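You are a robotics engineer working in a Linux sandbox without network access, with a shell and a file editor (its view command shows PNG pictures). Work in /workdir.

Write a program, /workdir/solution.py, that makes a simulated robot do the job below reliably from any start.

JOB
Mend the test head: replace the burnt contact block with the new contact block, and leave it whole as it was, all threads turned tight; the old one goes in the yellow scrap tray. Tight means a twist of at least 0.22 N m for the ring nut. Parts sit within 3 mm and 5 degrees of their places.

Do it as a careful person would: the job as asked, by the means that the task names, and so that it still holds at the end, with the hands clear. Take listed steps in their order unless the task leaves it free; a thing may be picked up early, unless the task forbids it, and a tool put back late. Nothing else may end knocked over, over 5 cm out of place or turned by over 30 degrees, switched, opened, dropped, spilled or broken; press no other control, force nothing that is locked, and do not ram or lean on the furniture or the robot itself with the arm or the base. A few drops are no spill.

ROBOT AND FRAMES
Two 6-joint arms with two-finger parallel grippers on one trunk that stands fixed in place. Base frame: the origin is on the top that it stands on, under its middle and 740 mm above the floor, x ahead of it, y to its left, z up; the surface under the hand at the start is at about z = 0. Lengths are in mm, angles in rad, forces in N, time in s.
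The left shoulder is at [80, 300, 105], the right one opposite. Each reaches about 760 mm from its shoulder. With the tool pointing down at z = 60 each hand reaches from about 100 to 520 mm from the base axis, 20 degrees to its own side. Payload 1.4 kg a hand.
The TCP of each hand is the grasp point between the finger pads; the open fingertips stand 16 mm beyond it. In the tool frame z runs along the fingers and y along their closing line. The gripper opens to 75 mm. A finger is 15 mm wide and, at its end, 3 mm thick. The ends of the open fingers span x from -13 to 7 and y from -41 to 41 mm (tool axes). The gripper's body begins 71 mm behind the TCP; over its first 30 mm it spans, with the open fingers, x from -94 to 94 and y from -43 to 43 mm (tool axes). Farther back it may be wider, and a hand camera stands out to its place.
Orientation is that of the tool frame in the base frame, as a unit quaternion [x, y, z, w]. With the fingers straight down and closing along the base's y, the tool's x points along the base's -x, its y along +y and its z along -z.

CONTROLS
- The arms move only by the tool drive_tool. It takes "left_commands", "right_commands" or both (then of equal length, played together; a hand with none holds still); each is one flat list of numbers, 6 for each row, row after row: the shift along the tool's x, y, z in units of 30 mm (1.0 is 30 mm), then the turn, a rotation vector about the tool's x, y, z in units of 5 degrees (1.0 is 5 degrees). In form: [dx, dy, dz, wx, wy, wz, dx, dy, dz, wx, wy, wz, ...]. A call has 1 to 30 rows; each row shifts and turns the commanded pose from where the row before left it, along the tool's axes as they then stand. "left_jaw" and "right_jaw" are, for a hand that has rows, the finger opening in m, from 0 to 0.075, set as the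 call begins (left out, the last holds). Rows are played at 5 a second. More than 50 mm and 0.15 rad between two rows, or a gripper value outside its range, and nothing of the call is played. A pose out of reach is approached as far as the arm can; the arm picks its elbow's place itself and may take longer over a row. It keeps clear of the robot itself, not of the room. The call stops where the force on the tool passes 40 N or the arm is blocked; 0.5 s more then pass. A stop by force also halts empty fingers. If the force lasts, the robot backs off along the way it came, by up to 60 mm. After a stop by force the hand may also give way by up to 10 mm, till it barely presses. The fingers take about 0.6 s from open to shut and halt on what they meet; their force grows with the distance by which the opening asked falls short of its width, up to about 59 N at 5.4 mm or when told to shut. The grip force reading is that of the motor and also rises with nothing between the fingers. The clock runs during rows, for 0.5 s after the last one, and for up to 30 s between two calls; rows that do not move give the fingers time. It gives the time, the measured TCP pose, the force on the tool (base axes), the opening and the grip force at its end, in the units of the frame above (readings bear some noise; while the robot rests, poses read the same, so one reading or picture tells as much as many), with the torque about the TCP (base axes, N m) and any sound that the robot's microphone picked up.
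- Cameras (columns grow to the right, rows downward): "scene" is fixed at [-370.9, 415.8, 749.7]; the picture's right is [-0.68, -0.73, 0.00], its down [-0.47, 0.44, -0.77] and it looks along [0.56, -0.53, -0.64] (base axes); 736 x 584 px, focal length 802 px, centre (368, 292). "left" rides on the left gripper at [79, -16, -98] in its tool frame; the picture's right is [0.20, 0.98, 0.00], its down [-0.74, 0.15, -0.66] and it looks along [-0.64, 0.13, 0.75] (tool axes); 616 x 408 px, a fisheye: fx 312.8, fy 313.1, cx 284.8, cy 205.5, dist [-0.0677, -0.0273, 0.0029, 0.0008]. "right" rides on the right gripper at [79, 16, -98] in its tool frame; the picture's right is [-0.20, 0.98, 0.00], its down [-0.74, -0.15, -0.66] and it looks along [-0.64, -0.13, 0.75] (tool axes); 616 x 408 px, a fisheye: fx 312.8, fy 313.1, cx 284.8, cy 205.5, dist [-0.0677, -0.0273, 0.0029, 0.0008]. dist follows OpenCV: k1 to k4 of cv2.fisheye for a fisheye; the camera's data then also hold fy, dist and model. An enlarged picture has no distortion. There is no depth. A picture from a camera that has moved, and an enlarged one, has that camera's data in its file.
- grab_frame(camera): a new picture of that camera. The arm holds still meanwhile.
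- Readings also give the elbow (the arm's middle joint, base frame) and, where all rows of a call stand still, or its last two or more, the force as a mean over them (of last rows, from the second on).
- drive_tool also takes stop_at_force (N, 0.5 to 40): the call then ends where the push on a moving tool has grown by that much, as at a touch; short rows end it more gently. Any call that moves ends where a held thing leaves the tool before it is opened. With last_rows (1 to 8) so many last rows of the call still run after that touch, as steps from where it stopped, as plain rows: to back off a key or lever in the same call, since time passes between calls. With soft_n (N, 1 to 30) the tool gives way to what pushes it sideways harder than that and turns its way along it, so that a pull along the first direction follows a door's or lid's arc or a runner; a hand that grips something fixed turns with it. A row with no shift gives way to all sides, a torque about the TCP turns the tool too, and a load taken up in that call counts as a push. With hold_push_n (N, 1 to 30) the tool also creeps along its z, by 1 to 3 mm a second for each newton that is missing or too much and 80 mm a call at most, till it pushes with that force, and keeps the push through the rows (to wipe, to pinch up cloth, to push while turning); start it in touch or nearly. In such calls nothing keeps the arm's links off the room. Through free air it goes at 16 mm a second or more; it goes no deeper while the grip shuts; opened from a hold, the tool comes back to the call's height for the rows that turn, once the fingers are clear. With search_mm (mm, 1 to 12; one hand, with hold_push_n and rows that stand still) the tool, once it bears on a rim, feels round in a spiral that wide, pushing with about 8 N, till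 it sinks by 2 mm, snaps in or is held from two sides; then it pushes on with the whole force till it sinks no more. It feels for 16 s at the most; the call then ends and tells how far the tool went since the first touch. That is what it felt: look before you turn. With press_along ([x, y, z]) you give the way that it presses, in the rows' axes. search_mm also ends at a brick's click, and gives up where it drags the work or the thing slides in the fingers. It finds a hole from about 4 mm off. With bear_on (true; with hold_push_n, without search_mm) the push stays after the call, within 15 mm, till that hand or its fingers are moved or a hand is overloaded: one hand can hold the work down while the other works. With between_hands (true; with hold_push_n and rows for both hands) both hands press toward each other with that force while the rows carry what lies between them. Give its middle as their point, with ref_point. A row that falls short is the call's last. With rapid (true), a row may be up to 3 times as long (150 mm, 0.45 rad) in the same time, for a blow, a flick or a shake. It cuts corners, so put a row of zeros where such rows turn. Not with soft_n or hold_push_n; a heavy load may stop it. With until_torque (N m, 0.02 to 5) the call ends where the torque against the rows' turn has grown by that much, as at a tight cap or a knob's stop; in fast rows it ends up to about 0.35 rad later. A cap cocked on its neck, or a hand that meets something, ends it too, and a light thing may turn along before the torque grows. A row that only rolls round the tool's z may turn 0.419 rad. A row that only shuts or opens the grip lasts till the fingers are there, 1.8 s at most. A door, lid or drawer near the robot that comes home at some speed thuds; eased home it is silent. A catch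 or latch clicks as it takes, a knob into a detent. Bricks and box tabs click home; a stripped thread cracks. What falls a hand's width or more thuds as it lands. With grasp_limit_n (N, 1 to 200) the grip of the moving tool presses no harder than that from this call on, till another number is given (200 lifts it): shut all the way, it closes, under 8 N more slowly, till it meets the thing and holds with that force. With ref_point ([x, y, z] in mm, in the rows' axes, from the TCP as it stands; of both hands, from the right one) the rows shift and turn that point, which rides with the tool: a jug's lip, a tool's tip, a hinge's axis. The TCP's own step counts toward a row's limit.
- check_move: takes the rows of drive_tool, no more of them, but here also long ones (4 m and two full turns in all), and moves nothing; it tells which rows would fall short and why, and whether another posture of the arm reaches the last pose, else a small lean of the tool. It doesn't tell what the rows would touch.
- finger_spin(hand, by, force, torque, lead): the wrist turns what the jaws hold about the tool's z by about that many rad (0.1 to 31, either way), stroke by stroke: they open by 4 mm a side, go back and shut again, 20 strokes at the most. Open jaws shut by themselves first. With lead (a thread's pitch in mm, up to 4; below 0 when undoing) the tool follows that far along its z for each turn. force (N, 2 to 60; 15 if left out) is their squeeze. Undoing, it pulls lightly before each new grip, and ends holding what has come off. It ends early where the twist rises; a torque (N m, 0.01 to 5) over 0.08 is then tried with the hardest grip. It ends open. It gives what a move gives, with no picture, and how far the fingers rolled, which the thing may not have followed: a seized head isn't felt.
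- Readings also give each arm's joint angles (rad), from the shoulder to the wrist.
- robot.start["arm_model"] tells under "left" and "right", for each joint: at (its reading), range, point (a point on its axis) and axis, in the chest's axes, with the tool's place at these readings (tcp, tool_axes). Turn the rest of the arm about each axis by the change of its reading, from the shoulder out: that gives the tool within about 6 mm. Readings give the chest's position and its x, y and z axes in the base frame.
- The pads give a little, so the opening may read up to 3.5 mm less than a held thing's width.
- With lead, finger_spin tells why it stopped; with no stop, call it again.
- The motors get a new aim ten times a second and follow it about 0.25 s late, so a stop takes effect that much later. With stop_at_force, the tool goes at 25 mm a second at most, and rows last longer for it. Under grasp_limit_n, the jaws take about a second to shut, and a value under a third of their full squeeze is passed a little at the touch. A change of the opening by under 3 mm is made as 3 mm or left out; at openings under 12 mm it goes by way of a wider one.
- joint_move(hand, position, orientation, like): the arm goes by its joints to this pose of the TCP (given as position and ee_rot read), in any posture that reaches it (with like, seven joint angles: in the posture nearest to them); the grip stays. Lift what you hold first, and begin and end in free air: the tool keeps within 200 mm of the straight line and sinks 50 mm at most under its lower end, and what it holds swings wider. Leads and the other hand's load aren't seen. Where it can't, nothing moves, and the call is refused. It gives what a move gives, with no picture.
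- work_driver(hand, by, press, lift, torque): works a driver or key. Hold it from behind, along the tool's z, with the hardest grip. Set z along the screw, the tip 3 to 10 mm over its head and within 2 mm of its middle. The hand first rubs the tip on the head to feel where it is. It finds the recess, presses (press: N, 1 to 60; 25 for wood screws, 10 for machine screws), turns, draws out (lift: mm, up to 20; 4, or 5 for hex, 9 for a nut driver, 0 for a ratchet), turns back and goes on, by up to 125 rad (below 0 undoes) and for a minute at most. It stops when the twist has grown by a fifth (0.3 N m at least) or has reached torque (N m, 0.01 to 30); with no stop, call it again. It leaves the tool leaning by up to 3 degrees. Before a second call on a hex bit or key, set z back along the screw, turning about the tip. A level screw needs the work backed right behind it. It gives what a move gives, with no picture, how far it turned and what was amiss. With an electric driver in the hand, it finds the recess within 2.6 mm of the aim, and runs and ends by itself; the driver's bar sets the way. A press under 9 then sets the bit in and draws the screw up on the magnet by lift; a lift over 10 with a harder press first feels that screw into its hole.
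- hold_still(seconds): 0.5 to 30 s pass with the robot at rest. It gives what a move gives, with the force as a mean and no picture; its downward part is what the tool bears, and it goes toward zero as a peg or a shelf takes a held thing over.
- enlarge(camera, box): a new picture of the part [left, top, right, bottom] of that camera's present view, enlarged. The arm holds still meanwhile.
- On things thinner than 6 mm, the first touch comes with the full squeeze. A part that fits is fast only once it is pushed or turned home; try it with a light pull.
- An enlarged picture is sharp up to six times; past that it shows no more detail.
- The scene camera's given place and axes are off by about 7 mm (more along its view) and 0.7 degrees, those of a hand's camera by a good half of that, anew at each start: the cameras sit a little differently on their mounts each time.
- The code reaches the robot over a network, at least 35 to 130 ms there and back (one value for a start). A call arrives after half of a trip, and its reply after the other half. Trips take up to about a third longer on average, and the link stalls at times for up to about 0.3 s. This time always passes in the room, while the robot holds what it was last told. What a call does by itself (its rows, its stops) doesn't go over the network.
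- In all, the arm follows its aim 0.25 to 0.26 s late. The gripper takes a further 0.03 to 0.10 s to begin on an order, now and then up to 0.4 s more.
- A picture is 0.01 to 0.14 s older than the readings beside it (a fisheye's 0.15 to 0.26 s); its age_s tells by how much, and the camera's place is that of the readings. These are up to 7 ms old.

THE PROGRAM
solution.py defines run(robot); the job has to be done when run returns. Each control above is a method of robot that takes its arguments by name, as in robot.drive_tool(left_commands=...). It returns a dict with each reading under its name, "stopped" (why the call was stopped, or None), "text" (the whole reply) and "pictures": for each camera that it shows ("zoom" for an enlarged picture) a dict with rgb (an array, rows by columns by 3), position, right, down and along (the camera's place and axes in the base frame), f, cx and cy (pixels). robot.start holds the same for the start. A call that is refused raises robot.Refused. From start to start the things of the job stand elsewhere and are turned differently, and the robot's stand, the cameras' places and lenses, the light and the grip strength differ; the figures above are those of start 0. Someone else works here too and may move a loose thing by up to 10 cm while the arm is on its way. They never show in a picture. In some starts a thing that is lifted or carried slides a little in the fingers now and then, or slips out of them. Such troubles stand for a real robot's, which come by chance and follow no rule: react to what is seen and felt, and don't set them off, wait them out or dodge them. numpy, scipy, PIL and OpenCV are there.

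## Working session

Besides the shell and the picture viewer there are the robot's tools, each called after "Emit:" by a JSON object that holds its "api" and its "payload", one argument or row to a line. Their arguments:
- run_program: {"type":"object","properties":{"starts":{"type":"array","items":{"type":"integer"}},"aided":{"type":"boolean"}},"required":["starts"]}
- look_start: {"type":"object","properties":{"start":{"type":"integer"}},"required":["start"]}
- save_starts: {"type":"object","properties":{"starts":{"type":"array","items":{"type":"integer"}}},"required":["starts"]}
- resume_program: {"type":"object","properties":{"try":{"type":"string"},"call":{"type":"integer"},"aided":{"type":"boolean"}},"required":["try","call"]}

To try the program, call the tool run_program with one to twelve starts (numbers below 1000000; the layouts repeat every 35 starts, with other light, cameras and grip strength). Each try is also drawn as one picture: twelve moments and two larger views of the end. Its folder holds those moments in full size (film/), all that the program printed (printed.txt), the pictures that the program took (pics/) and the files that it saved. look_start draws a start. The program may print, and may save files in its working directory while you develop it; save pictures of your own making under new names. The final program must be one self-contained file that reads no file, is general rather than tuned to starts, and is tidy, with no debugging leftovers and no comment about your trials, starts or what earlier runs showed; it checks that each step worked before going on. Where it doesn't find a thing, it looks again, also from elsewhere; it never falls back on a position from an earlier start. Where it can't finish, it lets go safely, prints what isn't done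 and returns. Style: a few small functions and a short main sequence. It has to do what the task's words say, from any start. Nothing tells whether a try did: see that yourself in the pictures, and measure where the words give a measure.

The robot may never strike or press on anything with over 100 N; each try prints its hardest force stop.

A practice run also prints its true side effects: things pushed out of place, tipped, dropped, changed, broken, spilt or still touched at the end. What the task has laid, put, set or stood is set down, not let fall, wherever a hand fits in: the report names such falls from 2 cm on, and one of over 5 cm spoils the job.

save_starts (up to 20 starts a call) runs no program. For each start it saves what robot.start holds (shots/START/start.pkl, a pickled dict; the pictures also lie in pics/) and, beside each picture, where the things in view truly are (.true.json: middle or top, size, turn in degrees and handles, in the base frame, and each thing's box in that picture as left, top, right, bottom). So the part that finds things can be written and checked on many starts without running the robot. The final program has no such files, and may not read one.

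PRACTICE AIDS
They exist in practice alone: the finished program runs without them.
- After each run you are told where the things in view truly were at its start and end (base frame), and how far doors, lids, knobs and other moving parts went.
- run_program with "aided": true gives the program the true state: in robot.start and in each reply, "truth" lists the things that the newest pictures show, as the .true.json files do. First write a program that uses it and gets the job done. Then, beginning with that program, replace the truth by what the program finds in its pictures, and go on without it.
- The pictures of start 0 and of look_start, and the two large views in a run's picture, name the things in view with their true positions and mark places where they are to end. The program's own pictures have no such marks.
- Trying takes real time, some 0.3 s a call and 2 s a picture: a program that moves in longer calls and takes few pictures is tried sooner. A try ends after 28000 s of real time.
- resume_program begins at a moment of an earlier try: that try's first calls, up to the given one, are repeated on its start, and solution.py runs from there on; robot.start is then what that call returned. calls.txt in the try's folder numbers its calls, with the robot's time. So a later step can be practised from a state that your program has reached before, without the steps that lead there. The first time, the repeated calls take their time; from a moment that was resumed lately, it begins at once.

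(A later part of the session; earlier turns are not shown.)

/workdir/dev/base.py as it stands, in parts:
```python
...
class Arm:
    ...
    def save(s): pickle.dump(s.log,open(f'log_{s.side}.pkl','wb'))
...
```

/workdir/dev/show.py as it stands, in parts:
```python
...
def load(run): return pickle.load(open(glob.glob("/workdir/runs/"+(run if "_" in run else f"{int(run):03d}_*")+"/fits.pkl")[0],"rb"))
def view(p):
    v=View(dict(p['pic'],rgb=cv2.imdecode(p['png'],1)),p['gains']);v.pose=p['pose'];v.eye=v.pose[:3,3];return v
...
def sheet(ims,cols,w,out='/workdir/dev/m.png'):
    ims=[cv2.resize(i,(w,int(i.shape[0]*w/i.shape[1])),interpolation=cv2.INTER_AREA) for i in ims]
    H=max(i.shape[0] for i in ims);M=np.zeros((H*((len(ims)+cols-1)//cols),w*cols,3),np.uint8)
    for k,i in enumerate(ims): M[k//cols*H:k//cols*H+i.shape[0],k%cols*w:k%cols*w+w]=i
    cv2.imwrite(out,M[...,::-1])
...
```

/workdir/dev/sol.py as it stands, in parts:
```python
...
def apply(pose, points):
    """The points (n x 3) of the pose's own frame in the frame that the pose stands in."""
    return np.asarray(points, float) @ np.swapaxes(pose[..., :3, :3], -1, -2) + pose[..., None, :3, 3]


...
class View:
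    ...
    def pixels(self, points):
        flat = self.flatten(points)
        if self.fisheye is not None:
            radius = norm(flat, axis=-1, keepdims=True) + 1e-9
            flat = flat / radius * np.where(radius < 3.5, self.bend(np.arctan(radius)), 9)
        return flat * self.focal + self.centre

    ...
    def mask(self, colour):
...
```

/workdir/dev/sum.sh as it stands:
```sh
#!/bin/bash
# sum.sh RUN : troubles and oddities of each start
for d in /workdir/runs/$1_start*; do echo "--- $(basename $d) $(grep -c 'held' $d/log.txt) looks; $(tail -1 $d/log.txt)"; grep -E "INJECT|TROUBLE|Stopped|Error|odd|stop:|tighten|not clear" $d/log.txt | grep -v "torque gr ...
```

Emit:
{"api": "run_program", "payload": {
  "starts": [14,19,20,22,23,26,28,3,31,15,2,35]
}}

```text
start 14: the program ran to its end; ended at 582 s after 425 calls; force stops 0; side effects: none; picture: runs/038_start14/film.png
truly, at the start (base frame, mm): new contact block middle [228.0, 354.0, 10.0], turned 156.0 degrees; dust hood middle [175.0, 100.0, 66.0], turned -90.0 degrees; nest plate middle [455.0, -340.0, 9.0], turned -95.0 degrees; antistatic pad middle [155.0, 320.0, 4.0], turned -90.0 degrees; yellow scrap tray middle [218.0, -176.0, 11.0], turned -81.0 degrees; leaflet middle [467.0, 108.0, 133.0], turned -72.0 degrees
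truly, at the end (base frame, mm): dust hood middle [174.0, 100.0, 66.0], turned -90.0 degrees; ring nut middle [175.0, 100.0, 53.0], turned -62.0 degrees; burnt contact block middle [219.0, -174.0, 14.0], turned 68.0 degrees; yellow scrap tray top [218.0, -177.0, 4.0], turned -81.0 degrees; antistatic pad middle [155.0, 320.0, 4.0], turned -90.0 degrees; nest plate middle [455.0, -340.0, 9.0], turned -95.0 degrees; yellow scrap tray middle [218.0, -177.0, 11.0], turned -81.0 degrees; leaflet middle [467.0, 108.0, 133.0], turned -72.0 degrees
The test head is mended.

start 19: the program ran to its end; ended at 867 s after 634 calls; force stops 0; side effects: none; picture: runs/038_start19/film.png
truly, at the start (base frame, mm): new contact block middle [273.0, 301.0, 10.0], turned 125.0 degrees; dust hood middle [175.0, 100.0, 66.0], turned -90.0 degrees; yellow scrap tray top [221.0, -163.0, 4.0], turned -69.0 degrees; nest plate middle [455.0, -340.0, 9.0], turned -95.0 degrees; antistatic pad middle [155.0, 320.0, 4.0], turned -90.0 degrees; leaflet middle [462.0, 171.0, 133.0], turned -92.0 degrees; yellow scrap tray middle [221.0, -163.0, 11.0], turned -69.0 degrees
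truly, at the end (base frame, mm): new contact block middle [175.0, 100.0, 54.0], turned -91.0 degrees; guide plate middle [175.0, 100.0, 62.0], turned -91.0 degrees; dust hood middle [174.0, 99.0, 66.0], turned -115.0 degrees; ring nut middle [175.0, 100.0, 53.0], turned 165.0 degrees; burnt contact block middle [220.0, -165.0, 14.0], turned 79.0 degrees; yellow scrap tray top [221.0, -163.0, 4.0], turned -69.0 degrees; antistatic pad middle [155.0, 320.0, 4.0], turned -90.0 degrees; nest plate middle [455.0, -340.0, 9.0], turned -95.0 degrees; yellow scrap tray middle [221.0, -163.0, 11.0], turned -69.0 degrees; leaflet middle [462.0, 171.0, 133.0], turned -92.0 degrees
The test head is mended.

start 20: the program ran to its end; ended at 457 s after 335 calls; force stops 0; side effects: none; picture: runs/038_start20/film.png
truly, at the start (base frame, mm): new contact block middle [310.0, 76.0, 10.0], turned 0.0 degrees; dust hood middle [175.0, 100.0, 66.0], turned -90.0 degrees; yellow scrap tray top [154.0, -175.0, 4.0], turned -76.0 degrees; nest plate middle [455.0, -340.0, 9.0], turned -95.0 degrees; antistatic pad middle [155.0, 320.0, 4.0], turned -90.0 degrees; leaflet middle [484.0, 128.0, 133.0], turned -86.0 degrees; yellow scrap tray middle [154.0, -175.0, 11.0], turned -76.0 degrees
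truly, at the end (base frame, mm): dust hood middle [175.0, 102.0, 66.0], turned -91.0 degrees; ring nut middle [175.0, 100.0, 53.0], turned -142.0 degrees; burnt contact block middle [154.0, -177.0, 14.0], turned 102.0 degrees; yellow scrap tray top [154.0, -175.0, 4.0], turned -76.0 degrees; antistatic pad middle [155.0, 320.0, 4.0], turned -90.0 degrees; nest plate middle [455.0, -340.0, 9.0], turned -95.0 degrees; yellow scrap tray middle [154.0, -175.0, 11.0], turned -76.0 degrees; leaflet middle [484.0, 128.0, 133.0], turned -86.0 degrees
The test head is mended.

start 22: the program ran to its end; ended at 630 s after 479 calls; force stops 0; side effects: none; picture: runs/038_start22/film.png
truly, at the start (base frame, mm): new contact block middle [233.0, 141.0, 10.0], turned -15.0 degrees; dust hood middle [175.0, -100.0, 66.0], turned -90.0 degrees; yellow scrap tray top [238.0, -269.0, 4.0], turned -84.0 degrees; yellow scrap tray middle [238.0, -269.0, 11.0], turned -84.0 degrees; leaflet middle [444.0, -151.0, 133.0], turned -89.0 degrees; nest plate middle [455.0, -540.0, 9.0], turned -95.0 degrees; antistatic pad middle [155.0, 120.0, 4.0], turned -90.0 degrees
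truly, at the end (base frame, mm): guide plate middle [175.0, -100.0, 62.0], turned -90.0 degrees; dust hood middle [174.0, -102.0, 66.0], turned 23.0 degrees; ring nut middle [175.0, -100.0, 53.0], turned -112.0 degrees; burnt contact block middle [238.0, -269.0, 14.0], turned 155.0 degrees; yellow scrap tray top [238.0, -269.0, 4.0], turned -84.0 degrees; yellow scrap tray middle [238.0, -269.0, 11.0], turned -84.0 degrees; nest plate middle [455.0, -540.0, 9.0], turned -95.0 degrees; leaflet middle [444.0, -151.0, 133.0], turned -89.0 degrees; antistatic pad middle [155.0, 120.0, 4.0], turned -90.0 degrees
The test head is mended.

start 23: the program ran to its end; ended at 764 s after 539 calls; force stops 0; side effects: none; picture: runs/038_start23/film.png
truly, at the start (base frame, mm): new contact block middle [195.0, 350.0, 10.0], turned 39.0 degrees; dust hood middle [175.0, 200.0, 66.0], turned -90.0 degrees; yellow scrap tray top [159.0, 11.0, 4.0], turned -62.0 degrees; leaflet middle [403.0, 300.0, 133.0], turned -76.0 degrees; nest plate middle [455.0, -240.0, 9.0], turned -95.0 degrees; antistatic pad middle [155.0, 420.0, 4.0], turned -90.0 degrees; yellow scrap tray middle [159.0, 11.0, 11.0], turned -62.0 degrees
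truly, at the end (base frame, mm): dust hood middle [176.0, 202.0, 66.0], turned 42.0 degrees; ring nut middle [175.0, 200.0, 53.0], turned 117.0 degrees; burnt contact block middle [158.0, 12.0, 14.0], turned -92.0 degrees; yellow scrap tray top [159.0, 11.0, 4.0], turned -62.0 degrees; antistatic pad middle [155.0, 420.0, 4.0], turned -90.0 degrees; leaflet middle [403.0, 300.0, 133.0], turned -76.0 degrees; nest plate middle [455.0, -240.0, 9.0], turned -95.0 degrees
The test head is mended.

start 26: the program ran to its end; ended at 845 s after 375 calls; force stops 0; side effects: none; picture: runs/038_start26/film.png
truly, at the start (base frame, mm): new contact block middle [280.0, 70.0, 10.0], turned -150.0 degrees; dust hood middle [175.0, 50.0, 66.0], turned -90.0 degrees; yellow scrap tray top [171.0, -193.0, 4.0], turned -100.0 degrees; nest plate middle [455.0, -390.0, 9.0], turned -95.0 degrees; yellow scrap tray middle [171.0, -193.0, 11.0], turned -100.0 degrees; leaflet middle [481.0, -25.0, 133.0], turned -84.0 degrees
truly, at the end (base frame, mm): new contact block middle [146.0, 21.0, 51.0], turned -131.0 degrees; guide plate middle [305.0, 420.0, 6.0], turned 154.0 degrees; dust hood middle [342.0, 299.0, 32.0], turned 148.0 degrees; ring nut middle [259.0, 178.0, 16.0], turned -31.0 degrees; burnt contact block middle [179.0, -187.0, 14.0], turned -95.0 degrees; yellow scrap tray top [171.0, -193.0, 4.0], turned -100.0 degrees; antistatic pad middle [155.0, 270.0, 4.0], turned -90.0 degrees; nest plate middle [455.0, -390.0, 9.0], turned -95.0 degrees; yellow scrap tray middle [171.0, -193.0, 11.0], turned -100.0 degrees
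Stopped: the new contact block could not be brought to its place. Not done: put on the new contact b

start 28: the program ran to its end; ended at 628 s after 442 calls; force stops 0; side effects: none; picture: runs/038_start28/film.png
truly, at the start (base frame, mm): new contact block middle [278.0, 185.0, 10.0], turned 92.0 degrees; dust hood middle [175.0, 0.0, 66.0], turned -90.0 degrees; nest plate middle [455.0, -440.0, 9.0], turned -95.0 degrees; leaflet middle [482.0, -82.0, 133.0], turned -83.0 degrees; yellow scrap tray middle [191.0, -249.0, 11.0], turned -105.0 degrees; antistatic pad middle [155.0, 220.0, 4.0], turned -90.0 degrees
truly, at the end (base frame, mm): new contact block middle [175.0, 0.0, 54.0], turned -90.0 degrees; guide plate middle [175.0, 0.0, 62.0], turned -90.0 degrees; dust hood middle [174.0, -1.0, 66.0], turned 126.0 degrees; ring nut middle [175.0, 0.0, 53.0], turned -170.0 degrees; burnt contact block middle [191.0, -250.0, 14.0], turned -106.0 degrees; yellow scrap tray top [191.0, -249.0, 4.0], turned -105.0 degrees; yellow scrap tray middle [191.0, -249.0, 11.0], turned -105.0 degrees; nest plate middle [455.0, -440.0, 9.0], turned -95.0 degrees; antistatic pad middle [155.0, 220.0, 4.0], turned -90.0 degrees; leaflet middle [482.0, -82.0, 133.0], turned -83.0 degrees
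The test head is mended.

start 3: the program ran to its end; ended at 650 s after 406 calls; force stops 0; side effects: none; picture: runs/038_start3/film.png
truly, at the start (base frame, mm): new contact block middle [186.0, -59.0, 10.0], turned 54.0 degrees; dust hood middle [175.0, 100.0, 66.0], turned -90.0 degrees; yellow scrap tray top [225.0, -195.0, 4.0], turned -68.0 degrees; nest plate middle [455.0, -340.0, 9.0], turned -95.0 degrees; antistatic pad middle [155.0, 320.0, 4.0], turned -90.0 degrees; yellow scrap tray middle [225.0, -195.0, 11.0], turned -68.0 degrees; leaflet middle [415.0, 82.0, 133.0], turned -93.0 degrees
truly, at the end (base frame, mm): dust hood middle [174.0, 102.0, 66.0], turned -91.0 degrees; ring nut middle [175.0, 100.0, 53.0], turned 65.0 degrees; burnt contact block middle [227.0, -197.0, 14.0], turned 172.0 degrees; antistatic pad middle [155.0, 320.0, 4.0], turned -90.0 degrees; nest plate middle [455.0, -340.0, 9.0], turned -95.0 degrees; yellow scrap tray middle [225.0, -195.0, 11.0], turned -68.0 degrees; leaflet middle [415.0, 82.0, 133.0], turned -93.0 degrees
The test head is mended.

start 31: the program ran to its end; ended at 1691 s after 761 calls; force stops 0; side effects: th guide on the floor; picture: runs/038_start31/film.png
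truly, at the start (base frame, mm): new contact block middle [287.0, 139.0, 10.0], turned -26.0 degrees; dust hood middle [175.0, 100.0, 66.0], turned -90.0 degrees; yellow scrap tray top [204.0, -176.0, 4.0], turned -119.0 degrees; nest plate middle [455.0, -340.0, 9.0], turned -95.0 degrees; antistatic pad middle [155.0, 320.0, 4.0], turned -90.0 degrees; yellow scrap tray middle [204.0, -176.0, 11.0], turned -119.0 degrees; leaflet middle [489.0, 55.0, 133.0], turned -77.0 degrees
truly, at the end (base frame, mm): new contact block middle [175.0, 100.0, 54.0], turned -89.0 degrees; guide plate middle [-866.0, 489.0, -716.0], turned 160.0 degrees; dust hood middle [316.0, 378.0, 32.0], turned 28.0 degrees; ring nut middle [241.0, 261.0, 16.0], turned 92.0 degrees; burnt contact block middle [206.0, -179.0, 14.0], turned 0.0 degrees; yellow scrap tray top [204.0, -176.0, 4.0], turned -119.0 degrees; antistatic pad middle [155.0, 320.0, 4.0], turned -90.0 degrees; nest plate middle [455.0, -340.0, 9.0], turned -95.0 degrees; yellow scrap tray middle [204.0, -176.0, 11.0], turned -119.0 degrees; leaflet middle [489.0, 55.0, 133.0], turned -77.0 degrees
Stopped: the guide plate could not be brought to its place. Not done: put on the guide plate, put on

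start 15: the program ran to its end; ended at 552 s after 396 calls; force stops 0; side effects: none; picture: runs/038_start15/film.png
truly, at the start (base frame, mm): new contact block middle [187.0, 228.0, 10.0], turned 65.0 degrees; dust hood middle [175.0, 100.0, 66.0], turned -90.0 degrees; yellow scrap tray top [147.0, -113.0, 4.0], turned -72.0 degrees; nest plate middle [455.0, -340.0, 9.0], turned -95.0 degrees; leaflet middle [485.0, 97.0, 133.0], turned -106.0 degrees; antistatic pad middle [155.0, 320.0, 4.0], turned -90.0 degrees; yellow scrap tray middle [147.0, -113.0, 11.0], turned -72.0 degrees
truly, at the end (base frame, mm): dust hood middle [175.0, 101.0, 66.0], turned -94.0 degrees; ring nut middle [175.0, 100.0, 53.0], turned -166.0 degrees; burnt contact block middle [144.0, -109.0, 14.0], turned 19.0 degrees; yellow scrap tray top [147.0, -113.0, 4.0], turned -72.0 degrees; antistatic pad middle [155.0, 320.0, 4.0], turned -90.0 degrees; nest plate middle [455.0, -340.0, 9.0], turned -95.0 degrees; yellow scrap tray middle [147.0, -113.0, 11.0], turned -72.0 degrees; leaflet middle [485.0, 97.0, 133.0], turned -106.0 degrees
The test head is mended.

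start 2: the program ran to its end; ended at 609 s after 454 calls; force stops 0; side effects: none; picture: runs/038_start2/film.png
truly, at the start (base frame, mm): new contact block middle [255.0, 145.0, 18.0], turned -82.0 degrees; dust hood middle [175.0, 0.0, 66.0], turned -90.0 degrees; antistatic pad middle [240.0, 176.0, 4.0], turned -116.0 degrees; nest plate middle [455.0, -440.0, 9.0], turned -95.0 degrees; yellow scrap tray middle [206.0, -208.0, 11.0], turned -64.0 degrees; leaflet middle [495.0, 28.0, 133.0], turned -77.0 degrees
truly, at the end (base frame, mm): guide plate middle [175.0, 0.0, 62.0], turned -90.0 degrees; dust hood middle [174.0, 1.0, 66.0], turned -92.0 degrees; ring nut middle [175.0, 0.0, 53.0], turned 4.0 degrees; burnt contact block middle [203.0, -209.0, 14.0], turned -94.0 degrees; yellow scrap tray top [206.0, -208.0, 4.0], turned -64.0 degrees; nest plate middle [455.0, -440.0, 9.0], turned -95.0 degrees; yellow scrap tray middle [206.0, -208.0, 11.0], turned -64.0 degrees; antistatic pad middle [239.0, 177.0, 4.0], turned -116.0 degrees
The test head is mended.

start 35: the program ran to its end; ended at 629 s after 467 calls; force stops 0; side effects: none; picture: runs/038_start35/film.png
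truly, at the start (base frame, mm): new contact block middle [186.0, 132.0, 10.0], turned 36.0 degrees; dust hood middle [125.0, -50.0, 66.0], turned -90.0 degrees; yellow scrap tray top [261.0, -320.0, 4.0], turned -129.0 degrees; yellow scrap tray middle [261.0, -320.0, 11.0], turned -129.0 degrees; nest plate middle [405.0, -490.0, 9.0], turned -96.0 degrees; leaflet middle [413.0, 54.0, 133.0], turned -78.0 degrees; antistatic pad middle [105.0, 170.0, 4.0], turned -90.0 degrees
truly, at the end (base frame, mm): new contact block middle [125.0, -50.0, 54.0], turned -90.0 degrees; dust hood middle [124.0, -52.0, 66.0], turned -94.0 degrees; ring nut middle [125.0, -50.0, 53.0], turned -70.0 degrees; burnt contact block middle [263.0, -315.0, 10.0], turned -157.0 degrees; yellow scrap tray top [261.0, -320.0, 4.0], turned -129.0 degrees; yellow scrap tray middle [261.0, -320.0, 11.0], turned -129.0 degrees; nest plate middle [405.0, -490.0, 9.0], turned -96.0 degrees; antistatic pad middle [105.0, 170.0, 4.0], turned -90.0 degrees; leaflet middle [413.0, 54.0, 133.0], turned -78.0 degrees
The test head is mended.
```

```bash
cd /workdir/dev; ./sum.sh 038 14 110 | grep -v "has left the fingers" | grep -v tighten | uniq -f2 | cut -c1-110 | head -90
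```

```text
--- 038_start14 13 looks; [425 582] end real 922s cpu 67s
[146 194] TROUBLE no way was found for the left arm [33.1, 74.9]
[245 341]    stop: stopped in row 14 (left hand): the held thing left the tool; the commanded pose is now the 
--- 038_start15 15 looks; [396 552] end real 774s cpu 27s
[217 301] INJECT guide plate [ 64.7 300.1  48.2] y114.8 t2.2
[358 504] INJECT dust hood [-0.8 -1.2 81.8] y0.2 t1.0
--- 038_start19 15 looks; [634 867] end real 1320s cpu 87s
[34 35] INJECT dust hood [ 72.1 -14.6  84.4] y9.8 t0.4
[88 119] TROUBLE the hand does not get at the dust hood [54.0, 75.0]
[242 314] INJECT ring nut [  61.3 -135.3   40.3] y132.1 t0.6
[389 518] INJECT guide plate [ 116.5 -244.    46.6] y-160.3 t0.7
[453 609] INJECT ring nut [ 0.2  1.2 64.9] y165.2 t0.2
[456 615] TROUBLE the ring nut is not where it should be in the hand [54.5, 56.0]
[458 617]    stop: stopped in row 5 (right hand): the held thing left the tool; the commanded pose is now the 
--- 038_start2 15 looks; [454 609] end real 866s cpu 34s
[124 168] INJECT guide plate [-0.4 -1.6 70.4] y0.1 t1.0
[210 275] INJECT new contact block [ 3.7 90.4 69.8] y1.9 t1.6
[266 342] INJECT guide plate [144.9 -69.5   4.7] y151.4 t1.8
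[413 545] INJECT dust hood [ 1.4 -0.8 86.8] y-0.6 t0.6
--- 038_start20 12 looks; [335 457] end real 669s cpu 23s
--- 038_start22 17 looks; [479 630] end real 957s cpu 38s
[37 36] INJECT dust hood [  68.4 -288.1   42. ] y-129.6 t0.4
[113 148] INJECT ring nut [-21.5 144.   43.5] y-26.7 t0.4
[151 188] INJECT guide plate [-0.5 -2.3 63.7] y-0.0 t0.7
[310 398] INJECT ring nut [ -4.2 198.9  44. ] y-50.6 t1.6
--- 038_start23 17 looks; [539 764] end real 1155s cpu 79s
[35 36] INJECT dust hood [ 72.  187.   45.3] y88.8 t0.4
[116 161]    stop: stopped in row 4 (left hand): the held thing left the tool; the commanded pose is now the m
[282 391] INJECT ring nut [  98.8 -128.6   48.1] y7.9 t0.4
[316 434]  {'left hand out of reach, ': "row 3 (row 3: the arm would meet the robot's body; short by 0.0 mm an
[385 545]    stop: stopped in row 1 (left hand): the held thing left the tool; the commanded pose is now the m
[403 563] INJECT dust hood [-48.1 333.   17.8] y0.3 t1.6
[407 575]    stop: stopped in row 6 (left hand): the held thing left the tool; the commanded pose is now the m
[425 602] TROUBLE the fingers did not close on the dust hood [75.0, 75.0]
--- 038_start26 11 looks; [375 845] end real 1457s cpu 414s
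[36 39] INJECT dust hood [ 0.8 11.7 82.6] y4.3 t0.1
[198 278] TROUBLE the fingers did not close on the new contact block [54.0, 54.0]
[242 347] TROUBLE the new contact block does not sit as it should [52.8, 39.4]
[259 382] TROUBLE the fingers did not close on the new contact block [52.8, 54.0]
[296 461] TROUBLE the new contact block does not sit as it should [52.8, 39.4]
[324 507] INJECT new contact block [ 0.7  0.2 75.9] y-0.2 t0.1
[329 515] TROUBLE no hand can take the new contact block [52.8, 54.0]
[340 588] TROUBLE the new contact block is no longer there [52.8, 53.0]
[354 637] TROUBLE no hand can take the new contact block [52.8, 69.0]
[357 669] TROUBLE no hand can take the new contact block [68.8, 69.0]
[360 701] TROUBLE no hand can take the new contact block [74.8, 69.0]
--- 038_start28 15 looks; [442 628] end real 919s cpu 43s
[35 41] INJECT dust hood [ 118.9 -230.8   43.4] y-33.0 t0.3
[46 61] TROUBLE the dust hood is no longer there [75.0, 75.0]
[301 408] INJECT ring nut [  75.2 -128.8   44.3] y11.7 t0.2
[403 568] INJECT dust hood [-0.3  0.8 67.6] y0.0 t0.1
--- 038_start3 12 looks; [406 650] end real 1024s cpu 131s
[216 279] INJECT guide plate [64.8 59.8 59.1] y50.6 t1.1
[237 367] TROUBLE the guide plate is no longer there [68.0, 54.1]
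--- 038_start31 6 looks; [761 1691] end real 2699s cpu 695s
[117 162] INJECT guide plate [ 63.9 372.2  43.4] y36.4 t0.3
[166 234] TROUBLE no way was found for the left arm [23.3, 75.1]
[169 234] INJECT burnt contact block [  59.4 -147.    37.7] y-33.1 t0.3
[299 416] INJECT guide plate [-2.  -0.2 77.6] y-0.2 t0.3
[300 421]  {'heard': 'thud, thud'}
[375 639] TROUBLE the guide plate is no longer there [68.1, 68.5]
[411 756] TROUBLE the guide plate is no longer there [68.1, 68.1]
[451 874] TROUBLE no hand can take the guide plate [68.1, 75.1]
[492 999] TROUBLE the guide plate is no longer there [68.1, 68.1]
--- 038_start35 17 looks; [467 629] end real 957s cpu 62s
[168 205] INJECT burnt contact block [ 245.1 -362.2   39.9] y-96.2 t1.6
[319 432] INJECT ring nut [133.5   6.   47.7] y72.3 t1.4
[355 478]  {'right hand out of reach, ': "row 8 (row 8: the arm would meet the robot's body; short by 0.0 mm a
[356 478]  {'right hand out of reach, ': "row 1 (row 1: the arm would meet the robot's body; short by 0.0 mm a
[358 480]  {'right hand out of reach, ': "row 1 (row 1: the arm would meet the robot's body; short by 1.0 mm a
[362 490]  {'right hand out of reach, ': "row 8 (row 8: the arm would meet the robot's body; short by 1.0 mm a
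[363 490]  {'right hand out of reach, ': "row 1 (row 1: the arm would meet the robot's body; short by 1.0 mm a
[366 493]  {'right hand out of reach, ': "row 1 (row 1: the arm would meet the robot's body; short by 0.0 mm a
[367 493]  {'right hand out of reach, ': "row 1 (row 1: the arm would meet the robot's body; short by 1.0 mm a
```

```bash
cd /workdir/runs; grep -B3 -A22 "INJECT new" 038_start26/log.txt | grep -v Trying | cut -c1-150; echo; sed -n '/== 6/,$p' 038_start31/log.txt | grep -v "Trying\|travel" | head -50 | cut -c1-140
```

```text
[319 503]   head [167.6  66.    4.8] y4.4 t0.0 m0.89 #44 lean [-2.6 -3.9] held [ 2.6  0.8 76.9] y0.1 t1.3 F0.5
[322 507]   grip [ 0.2 -0.3 18.9] y-0.2 t1.2 m0.99 #45
[322 507]   head [167.3  66.8   4.8] y4.4 t0.0 m0.93 #45 lean [-2.6 -3.9] held [-0.3 -0.5 63.6] y-0.2 t0.4 F6.0
[324 507] INJECT new contact block [ 0.7  0.2 75.9] y-0.2 t0.1
[325 511] TROUBLE the new contact block has left the fingers [52.8, 0.0]
[329 515]   spot new contact block True [162.9   6.6  31.4] y-173.7 t121.1 m0.75 #46
[329 515] TROUBLE no hand can take the new contact block [52.8, 54.0]
[332 550]   travel right [163.8   8.  122.6] y70.7 t0.5 miss [ 1.6  0.3 -3.7] cost 0.5 rank 0
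[334 551]   spot new contact block True [138.4  41.6  53.1] y-167.9 t90.3 m0.73 #47
[336 583]  grasp new contact block right [ 0.  -6.4 20.4] y-90.0 t45.0 clear 57
[338 587]   travel right [141.8  23.  100.3] y101.8 t45.7 miss [ 5.3 -0.2  3.1] cost 0.0 rank 0
[340 588]   spot new contact block False [138.4  41.6  53.1] y-167.9 t90.3 m0.73 #48
[340 588] TROUBLE the new contact block is no longer there [52.8, 53.0]
[343 590]   spot new contact block False [138.4  41.6  53.1] y-167.9 t90.3 m0.73 #49
[345 596]   travel right [ 255.7 -430.9  131.9] y-33.5 t0.4 miss [ 0.4 -2.5 -3.1] cost 0.5 rank 0
[347 602]   travel left [141.   44.1 147.3] y-72.6 t0.3 miss [-1.6 -3.2 -0.8] cost 1.1 rank 0
[349 603]   spot new contact block True [162.7  -1.   28.1] y28.9 t64.6 m0.76 #50
[350 603]  grasp new contact block left [-0.   3.7 18.3] y-90.0 t52.5 clear 66
[352 636]   travel left [160.4 -18.3  78. ] y-71.6 t20.3 miss [0.3 2.4 5.1] cost 0.0 rank 0
[354 637]   spot new contact block True [181.8  13.4  26.2] y-49.4 t68.3 m0.75 #51
[354 637] TROUBLE no hand can take the new contact block [52.8, 69.0]
[357 669]   spot new contact block True [182.7  12.9  25.3] y-49.4 t68.4 m0.72 #52

[271 380] == 6 put on the guide plate (real 573s, checks 47)
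[276 388]   spot guide plate True [235.6 476.3   1.3] y-179.3 t1.7 m0.88 #34
[279 390]  grasp guide plate left [ 0.1 -0.1 18.3] y-75.0 t0.0 clear 108
[283 395]   spot guide plate True [237.6 479.3   1.6] y-179.4 t2.2 m0.91 #35
[288 401]   shut 46.2
[288 401]   closed 46.2 [-0.  -0.3 17.1] y-74.7 t0.3
[294 412]   grip [ 0.8 -1.4 18.1] y-74.4 t0.4 m0.93 #36
[294 412]   head [171.7 102.8   1.1] y1.7 t0.0 m0.93 #36 lean [-2.8  0.5] held [ 2.5  1.9 81.8] y0.1 t1.0 F-1.3
[297 416]   grip [ 0.6 -1.4 17.8] y-74.7 t0.5 m0.85 #37
[297 416]   head [172.4 103.3   1.3] y1.9 t0.0 m0.90 #37 lean [-2.7  0.2] held [-1.7 -1.2 74.7] y-0.4 t0.7 F0.2
[299 416] INJECT guide plate [-2.  -0.2 77.6] y-0.2 t0.3
[300 421]    odd drive_tool {'heard': 'thud, thud'}
[300 421] TROUBLE the guide plate has left the fingers [0.0, 54.4]
[304 424]   spot guide plate False [171.7 103.4   1.5] y2.0 t0.4 m0.00 #38
[308 438]   spot guide plate False [171.7 103.4   1.5] y2.0 t0.4 m0.00 #39
[315 458]   spot guide plate False [213.  171.2   0. ] y2.0 t0.4 m0.00 #41
[319 474]   spot guide plate False [238.3  22.3   0. ] y2.0 t0.4 m0.00 #42
[323 488]   spot guide plate False [53.3 70.1  0. ] y2.0 t0.4 m0.00 #43
[327 504]   spot guide plate False [238.3 -22.3   0. ] y2.0 t0.4 m0.00 #44
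[333 529]   spot guide plate False [ 53.3 -70.1   0. ] y2.0 t0.4 m0.00 #45
[339 551]   spot guide plate False [334.4 244.4   0. ] y2.0 t0.4 m0.00 #46
[345 559]   spot guide plate False [ 213.  -171.2    0. ] y2.0 t0.4 m0.00 #47
[351 566]   spot guide plate False [261.8 410.3   0. ] y2.0 t0.4 m0.00 #48
[357 573]   spot guide plate True [ 241.2 -140.9    3.1] y-74.3 t173.6 m0.68 #49
[361 591]  grasp guide plate left [ 3.5 -3.5 -7.4] y-45.0 t142.5 clear 119
[366 601]   spot guide plate True [ 194.  -236.2   13.2] y81.3 t21.4 m0.60 #50
[371 632]  grasp guide plate right [ 1.4 -0.1 14.1] y0.0 t7.5 clear 18
[375 639]   spot guide plate False [ 194.  -236.2   13.2] y81.3 t21.4 m0.60 #51
[375 639] TROUBLE the guide plate is no longer there [68.1, 68.5]
[378 663]   spot guide plate False [ 194.  -236.2   13.2] y81.3 t21.4 m0.00 #52
[382 677]   spot guide plate False [ 194.  -236.2   13.2] y81.3 t21.4 m0.00 #53
[389 686]   spot guide plate False [ 213.  -171.2    0. ] y81.3 t21.4 m0.00 #55
[393 691]   spot guide plate True [ 242.3 -144.7   28.1] y-37.0 t59.9 m0.87 #56
[396 706]  grasp guide plate left [ 0.9 -3.3 12.8] y-75.0 t22.5 clear 125
[401 716]   spot guide plate True [ 211.3 -152.6   14.7] y-104.3 t146.9 m0.54 #57
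[406 747]  grasp guide plate right [ 3.7 -2.2 -7.4] y135.0 t165.0 clear 32
[411 756]   spot guide plate False [ 211.3 -152.6   14.7] y-104.3 t146.9 m0.54 #58
[411 756] TROUBLE the guide plate is no longer there [68.1, 68.1]
[414 769]   spot guide plate False [ 211.3 -152.6   14.7] y-104.3 t146.9 m0.00 #59
[418 788]   spot guide plate False [ 211.3 -152.6   14.7] y-104.3 t146.9 m0.00 #60
[425 797]   spot guide plate False [ 213.  -171.2    0. ] y-104.3 t146.9 m0.00 #62
[429 802]   spot guide plate False [238.3 -22.3   0. ] y-104.3 t146.9 m0.00 #63
[433 819]   spot guide plate False [ 334.4 -244.4    0. ] y-104.3 t146.9 m0.00 #64
[437 835]   spot guide plate False [238.3  22.3   0. ] y-104.3 t146.9 m0.00 #65
[441 840]   spot guide plate False [ 53.3 -70.1   0. ] y-104.3 t146.9 m0.00 #66
[445 865]   spot guide plate False [ 261.8 -410.3    0. ] y-104.3 t146.9 m0.00 #67
[451 874]   spot guide plate True [ 244.7 -134.6   17.8] y-130.2 t58.9 m0.75 #68
[451 874] TROUBLE no hand can take the guide plate [68.1, 75.1]
[458 895]   spot guide plate False [ 244.7 -134.6   17.8] y-130.2 t58.9 m0.75 #69
[465 916]   spot guide plate False [ 213.  -171.2    0. ] y-130.2 t58.9 m0.00 #71
```

```bash
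cd /workdir/runs; sed -n '/== 5/,/INJECT new/p' 038_start26/log.txt | grep -v "Trying\|travel" | cut -c1-150 | head -60; cd ../dev; python3 show.py 038_start31 4 350 49 50 56 57 ; cp m.png m1.png
```

```text
[178 252] == 5 put on the new contact block (real 356s, checks 29)
[185 263]   spot new contact block True [282.7  70.2  -0.4] y-63.1 t1.4 m1.00 #22
[188 267]  grasp new contact block left [ 0.   0.1 18.7] y0.0 t0.0 clear 145
[192 271]   spot new contact block True [285.1  67.9   0.2] y-63.4 t1.0 m0.99 #23
[197 277]   shut 0.0
[198 278] TROUBLE the fingers did not close on the new contact block [54.0, 54.0]
[201 280]   spot new contact block True [294.    3.2  12. ] y-176.0 t30.2 m0.79 #24
[203 294]  grasp new contact block left [ 0.  -4.5 13.8] y90.0 t30.0 clear 195
[207 298]   spot new contact block True [312.2 -16.4   1. ] y-82.7 t3.7 m0.99 #25
[211 308]  grasp new contact block right [ 0.1  0.2 18.5] y90.0 t0.0 clear 165
[215 315]   spot new contact block True [305.1   1.9   1.8] y-76.8 t0.6 m0.99 #26
[223 323]   shut 23.4
[223 323]   closed 23.4 [-0.4  0.7 17.7] y90.2 t0.4
[228 330]   grip [ 1.1 -2.5 18.6] y90.5 t0.5 m0.89 #27
[228 330]   head [166.9  70.2   6.6] y4.4 t0.0 m0.89 #27 lean [-1.8 -4.7] held [-1.1 -2.6 81.2] y-0.7 t1.5 F0.3
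[231 334]   grip [ 1.4 -3.1 18.6] y89.7 t0.3 m0.93 #28
[231 334]   head [166.5  70.7   7.1] y4.3 t0.0 m0.90 #28 lean [-1.8 -4.9] held [ 1.4 -0.3 78.1] y1.8 t1.5 F0.1
[234 338]   grip [ 1.5 -3.1 18.5] y89.8 t0.0 m0.96 #29
[234 338]   head [166.5  70.9   6.6] y4.3 t0.0 m0.90 #29 lean [-1.8 -5. ] held [-0.8 -0.2 63.4] y-0.3 t0.5 F4.9
[237 342]   grip [ 1.6 -3.  18.4] y89.7 t0.2 m0.96 #30
[237 342]   head [166.3  70.9   7.2] y4.3 t0.0 m0.89 #30 lean [-1.9 -5. ] held [ 0.3  1.  57.2] y-0.1 t0.4 F0.2
[238 344]   lower True [166.8  71.8  49.8] y4.2 t0.6 [-0.7, -0.4, -0.9]
[242 347]   head [166.7  69.9   7. ] y4.3 t0.0 m0.91 #31 lean [-1.7 -5. ] 
[242 347] TROUBLE the new contact block does not sit as it should [52.8, 39.4]
[245 350]   spot new contact block True [167.   71.   48.7] y3.9 t2.5 m0.80 #32
[247 350]  grasp new contact block right [ 0.1  0.1 18.6] y-0.0 t0.0 clear 92
[251 366]   spot new contact block True [171.3  64.5  48.7] y4.1 t3.1 m0.77 #33
[258 380]   shut 48.0
[259 382] TROUBLE the fingers did not close on the new contact block [52.8, 54.0]
[262 384]   spot new contact block True [169.7  65.4  48.5] y4.4 t2.7 m0.79 #34
[265 397]  grasp new contact block right [ 0.2 -0.1 19. ] y90.0 t0.0 clear 70
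[269 404]   spot new contact block True [166.8  71.3  48.4] y4.2 t2.1 m0.72 #35
[277 440]   shut 23.4
[277 440]   closed 23.4 [ 2.  -0.5 20.4] y90.1 t0.2
[282 444]   grip [ 1.2 -2.2 20.2] y89.9 t1.2 m0.92 #36
[282 444]   head [166.7  70.4   6.6] y4.3 t0.0 m0.85 #36 lean [-1.8 -4.7] held [-0.3  1.3 85.6] y0.3 t0.3 F-1.1
[285 448]   grip [ 1.4 -1.9 18.6] y89.6 t1.7 m0.94 #37
[285 448]   head [166.7  70.7   7.4] y4.3 t0.0 m0.90 #37 lean [-1.8 -4.9] held [-1.   0.7 71.7] y0.1 t1.2 F0.2
[288 452]   grip [ 1.3 -1.6 18.8] y89.5 t2.0 m0.94 #38
[288 452]   head [166.5  71.    7.3] y4.3 t0.0 m0.90 #38 lean [-1.9 -5. ] held [-0.2 -0.5 63.6] y0.2 t0.4 F3.8
[291 456]   grip [ 1.4 -1.7 19. ] y89.6 t2.1 m0.94 #39
[291 456]   head [166.7  70.9   7.5] y4.2 t0.0 m0.89 #39 lean [-1.9 -4.9] held [-0.   0.8 60.1] y-0.1 t0.3 F0.7
[292 458]   lower True [166.7  72.   50.2] y4.1 t0.5 [0.2, 0.3, 0.5]
[296 461]   head [166.7  70.7   7.8] y4.3 t0.0 m0.91 #40 lean [-1.9 -5. ] 
[296 461] TROUBLE the new contact block does not sit as it should [52.8, 39.4]
[299 464]   spot new contact block True [167.1  71.7  49. ] y3.5 t1.8 m0.77 #41
[301 464]  grasp new contact block right [ 0.1  0.1 18.7] y0.0 t0.0 clear 94
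[305 481]   spot new contact block True [170.6  64.6  49. ] y3.7 t2.7 m0.76 #42
[311 495]   shut 33.2
[311 495]   closed 33.2 [ 0.5  0.7 17.9] y0.2 t0.2
[316 500]   grip [ 0.2 -0.1 19.9] y-0.1 t0.4 m1.00 #43
[316 500]   head [169.3  65.8   5.2] y4.1 t0.0 m0.77 #43 lean [-3.1 -4.1] held [-0.3  5.9 89.6] y0.2 t1.7 F-0.2
[319 503]   grip [ 0.3 -0.5 19.1] y-0.2 t0.8 m1.00 #44
[319 503]   head [167.6  66.    4.8] y4.4 t0.0 m0.89 #44 lean [-2.6 -3.9] held [ 2.6  0.8 76.9] y0.1 t1.3 F0.5
[322 507]   grip [ 0.2 -0.3 18.9] y-0.2 t1.2 m0.99 #45
[322 507]   head [167.3  66.8   4.8] y4.4 t0.0 m0.93 #45 lean [-2.6 -3.9] held [-0.3 -0.5 63.6] y-0.2 t0.4 F6.0
[324 507] INJECT new contact block [ 0.7  0.2 75.9] y-0.2 t0.1
```

```bash
cd /workdir/dev; python3 show.py 038_start26 4 350 31 33 46 47 48 50 51 52; python3 -c "
from PIL import Image
a,b=Image.open('m.png'),Image.open('m1.png');o=Image.new('RGB',(a.width,a.height+b.height));o.paste(a,(0,0));o.paste(b,(0,a.height));o.save('m.png')"; cat ../runs/03[2-8]_*/log.txt | python3 -c "
import sys,re,numpy as np
R={}
for l in sys.stdin:
    m=re.search(r'seat ok (.*) \[(.*)\] y(\S+) t(\S+) m(\S+)',l)
    if m:
        p=list(map(float,m[2].split()));R.setdefault(m[1],[]).append((np.hypot(*p[:2]),p[2],abs(float(m[3])),float(m[4]),float(m[5])))
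np.set_printoptions(suppress=True)
for k,v in R.items():
    v=np.array(v);print(k,len(v),'min',v.min(0).round(2),'med',np.median(v,0).round(2),'max',v.max(0).round(2))
"
```

```text
new contact block 29 min [ 0.32 -1.7   0.    0.3   0.6 ] med [ 0.67 -1.1   0.3   0.8   0.88] max [ 1.08 -0.1   1.    1.1   0.93]
guide plate 27 min [ 0.22 -1.    0.    0.    0.59] med [ 0.58 -0.1   0.    0.2   0.79] max [1.63 0.4  0.   2.7  0.91]
ring nut 27 min [ 0.1  -0.6   0.    0.1   0.53] med [ 0.4  -0.2   0.    0.3   0.57] max [1.75 0.1  0.   1.5  0.62]
dust hood 24 min [ 0.14 -0.4   0.    0.    0.68] med [1.7  0.   0.   0.3  0.82] max [2.85 0.2  0.   0.6  0.92]
```

View /workdir/dev/m.png

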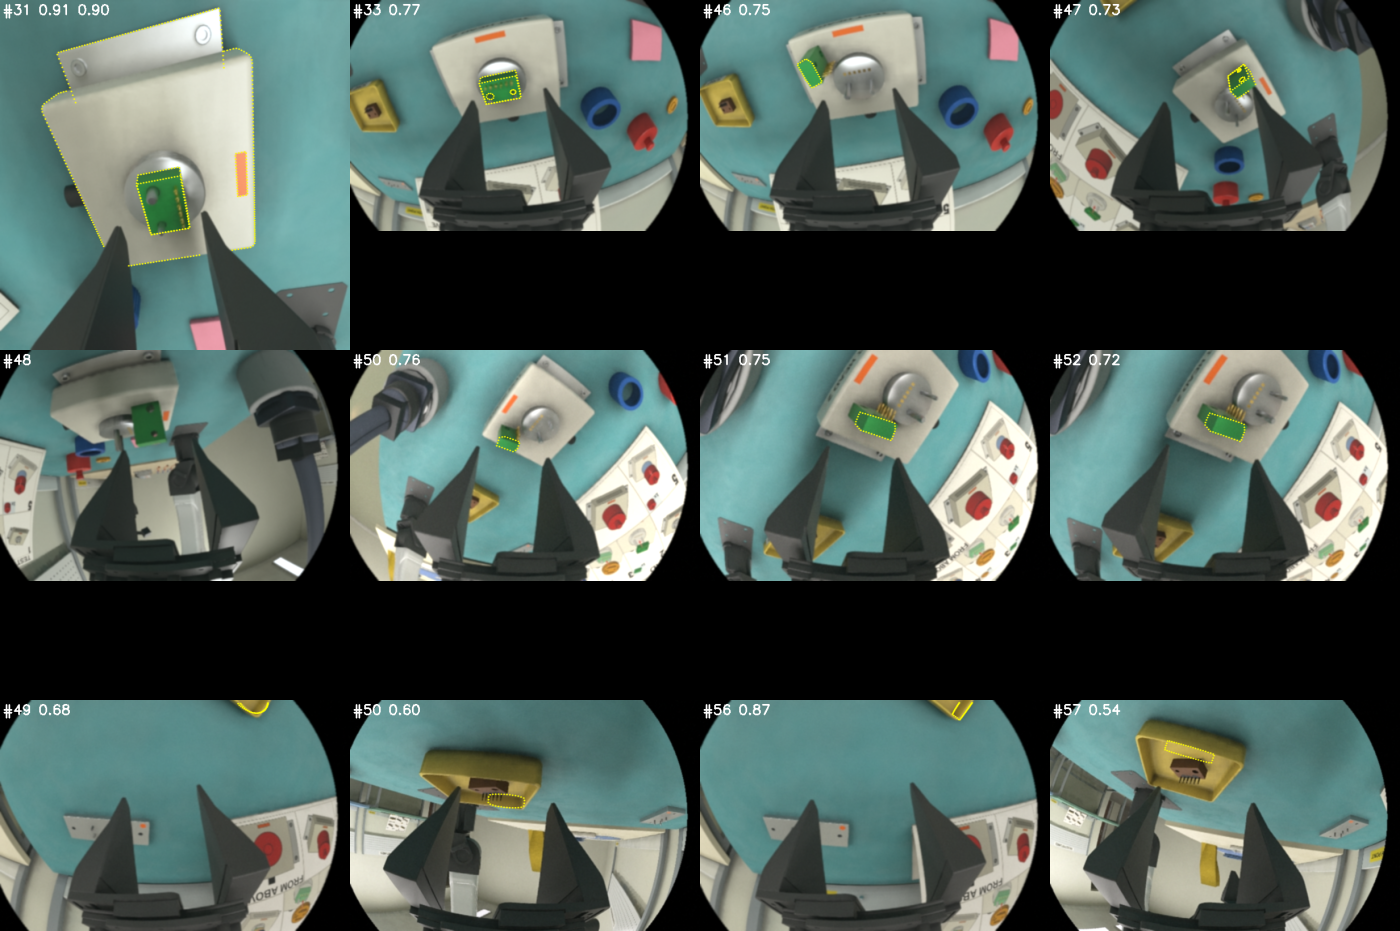

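```bash
cd /workdir/dev; cat > t28.py <<'E'
from t25 import *
import glob
def stats(v,col):
    m=cv2.erode(v.mask(col).round().astype(np.uint8),np.ones((3,3)))
    n,l,st,c=cv2.connectedComponentsWithStats(m)
    return [(st[i,4],[np.percentile(ch[l==i],[5,50,95]).round(2).tolist() for ch in v.hsv[:2]]) for i in range(1,n) if st[i,4]>200]
P,F=load('038_start31')
for i in (49,50,56,57): print(i,stats(view(P[i]),'amber'))
H=[]
for d in sorted(glob.glob('../runs/03[48]_*')):
    P,F=load(d.split('/')[-1]);hs=[];ts=[]
    for f in F:
        if f['match']>.8 and f['edges'][0][1] in('amber','yellow') and len(hs)+len(ts)<400:
            v=view(P[f['id']]);pts=apply(f['pose'],f['edges'][0][0]);hull=cv2.convexHull(v.pixels(pts).astype(np.float32)).astype(np.int32)
            m=np.zeros(v.image.shape[:2],np.uint8);cv2.fillConvexPoly(m,hull,1);m=cv2.erode(m,np.ones((5,5)))&(v.hsv[1]>.5)&(v.hsv[0]>25)&(v.hsv[0]<70)
            if m.sum()>200: (hs if f['edges'][0][1]=='amber' else ts).append(np.percentile(v.hsv[0][m>0],[5,50,95]))
    if hs: print(d[-11:],np.min(hs,0).round(),np.max(hs,0).round(),'tray',np.min(ts,0).round() if ts else '',np.max(ts,0).round() if ts else '')
P,F=load('038_start26');ims=[]
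for i in (46,51):
    v=view(P[i]);ims+=[np.clip(v.image,0,255).astype(np.uint8)[40:240,120:380],np.repeat((v.mask('green')*255).astype(np.uint8)[...,None],3,2)[40:240,120:380]]
sheet(ims,4,350)
E
python3 t28.py
```

```text
49 [(np.int32(412), [[46.0, 46.56, 47.23], [0.6, 0.67, 0.68]]), (np.int32(389), [[32.65, 35.36, 35.87], [0.64, 0.68, 0.71]])]
50 [(np.int32(878), [[44.01, 44.76, 45.55], [0.64, 0.67, 0.68]]), (np.int32(2004), [[44.78, 45.7, 46.74], [0.59, 0.63, 0.65]]), (np.int32(1282), [[46.53, 47.11, 47.64], [0.67, 0.71, 0.73]])]
56 [(np.int32(508), [[45.96, 46.51, 47.18], [0.59, 0.67, 0.68]]), (np.int32(395), [[32.83, 35.38, 35.85], [0.63, 0.68, 0.72]])]
57 [(np.int32(4011), [[44.65, 45.78, 46.91], [0.59, 0.65, 0.68]]), (np.int32(1084), [[45.88, 46.64, 47.39], [0.55, 0.56, 0.58]]), (np.int32(1639), [[46.57, 47.16, 47.6], [0.68, 0.7, 0.73]])]
034_start15 [36. 37. 38.] [37. 38. 39.] tray [46. 47. 48.] [46. 47. 48.]
034_start18 [35. 36. 37.] [38. 38. 42.] tray [46. 48. 48.] [47. 48. 49.]
034_start19 [35. 37. 39.] [35. 37. 39.] tray [46. 47. 47.] [46. 47. 48.]
034_start22 [35. 37. 38.] [37. 37. 39.] tray [45. 47. 47.] [45. 47. 47.]
034_start28 [36. 37. 38.] [37. 38. 39.] tray [46. 47. 47.] [46. 47. 47.]
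/034_start3 [35. 37. 38.] [37. 38. 39.] tray [44. 46. 47.] [44. 46. 47.]
034_start32 [36. 37. 38.] [37. 38. 39.] tray [46. 47. 48.] [47. 48. 48.]
038_start14 [35. 37. 38.] [37. 38. 40.] tray [46. 47. 48.] [46. 47. 48.]
038_start15 [36. 37. 39.] [37. 38. 41.] tray [46. 47. 48.] [46. 47. 48.]
038_start19 [36. 37. 38.] [36. 38. 41.] tray [45. 47. 47.] [46. 47. 48.]
/038_start2 [35. 37. 38.] [36. 38. 40.] tray [44. 47. 48.] [45. 47. 49.]
038_start20 [34. 36. 38.] [36. 37. 39.] tray [46. 47. 48.] [46. 47. 48.]
038_start22 [35. 36. 38.] [36. 37. 38.] tray [45. 47. 47.] [46. 47. 47.]
038_start23 [35. 37. 38.] [36. 38. 41.] tray [45. 47. 48.] [45. 47. 48.]
038_start26 [36. 38. 39.] [36. 38. 39.] tray  
038_start28 [35. 37. 38.] [37. 38. 42.] tray [46. 47. 47.] [46. 47. 48.]
/038_start3 [34. 35. 36.] [37. 38. 40.] tray [44. 46. 47.] [44. 46. 47.]
038_start31 [36. 37. 39.] [46. 47. 48.] tray [46. 47. 48.] [46. 47. 48.]
038_start35 [34. 37. 38.] [36. 37. 41.] tray [45. 46. 48.] [45. 46. 48.]
```

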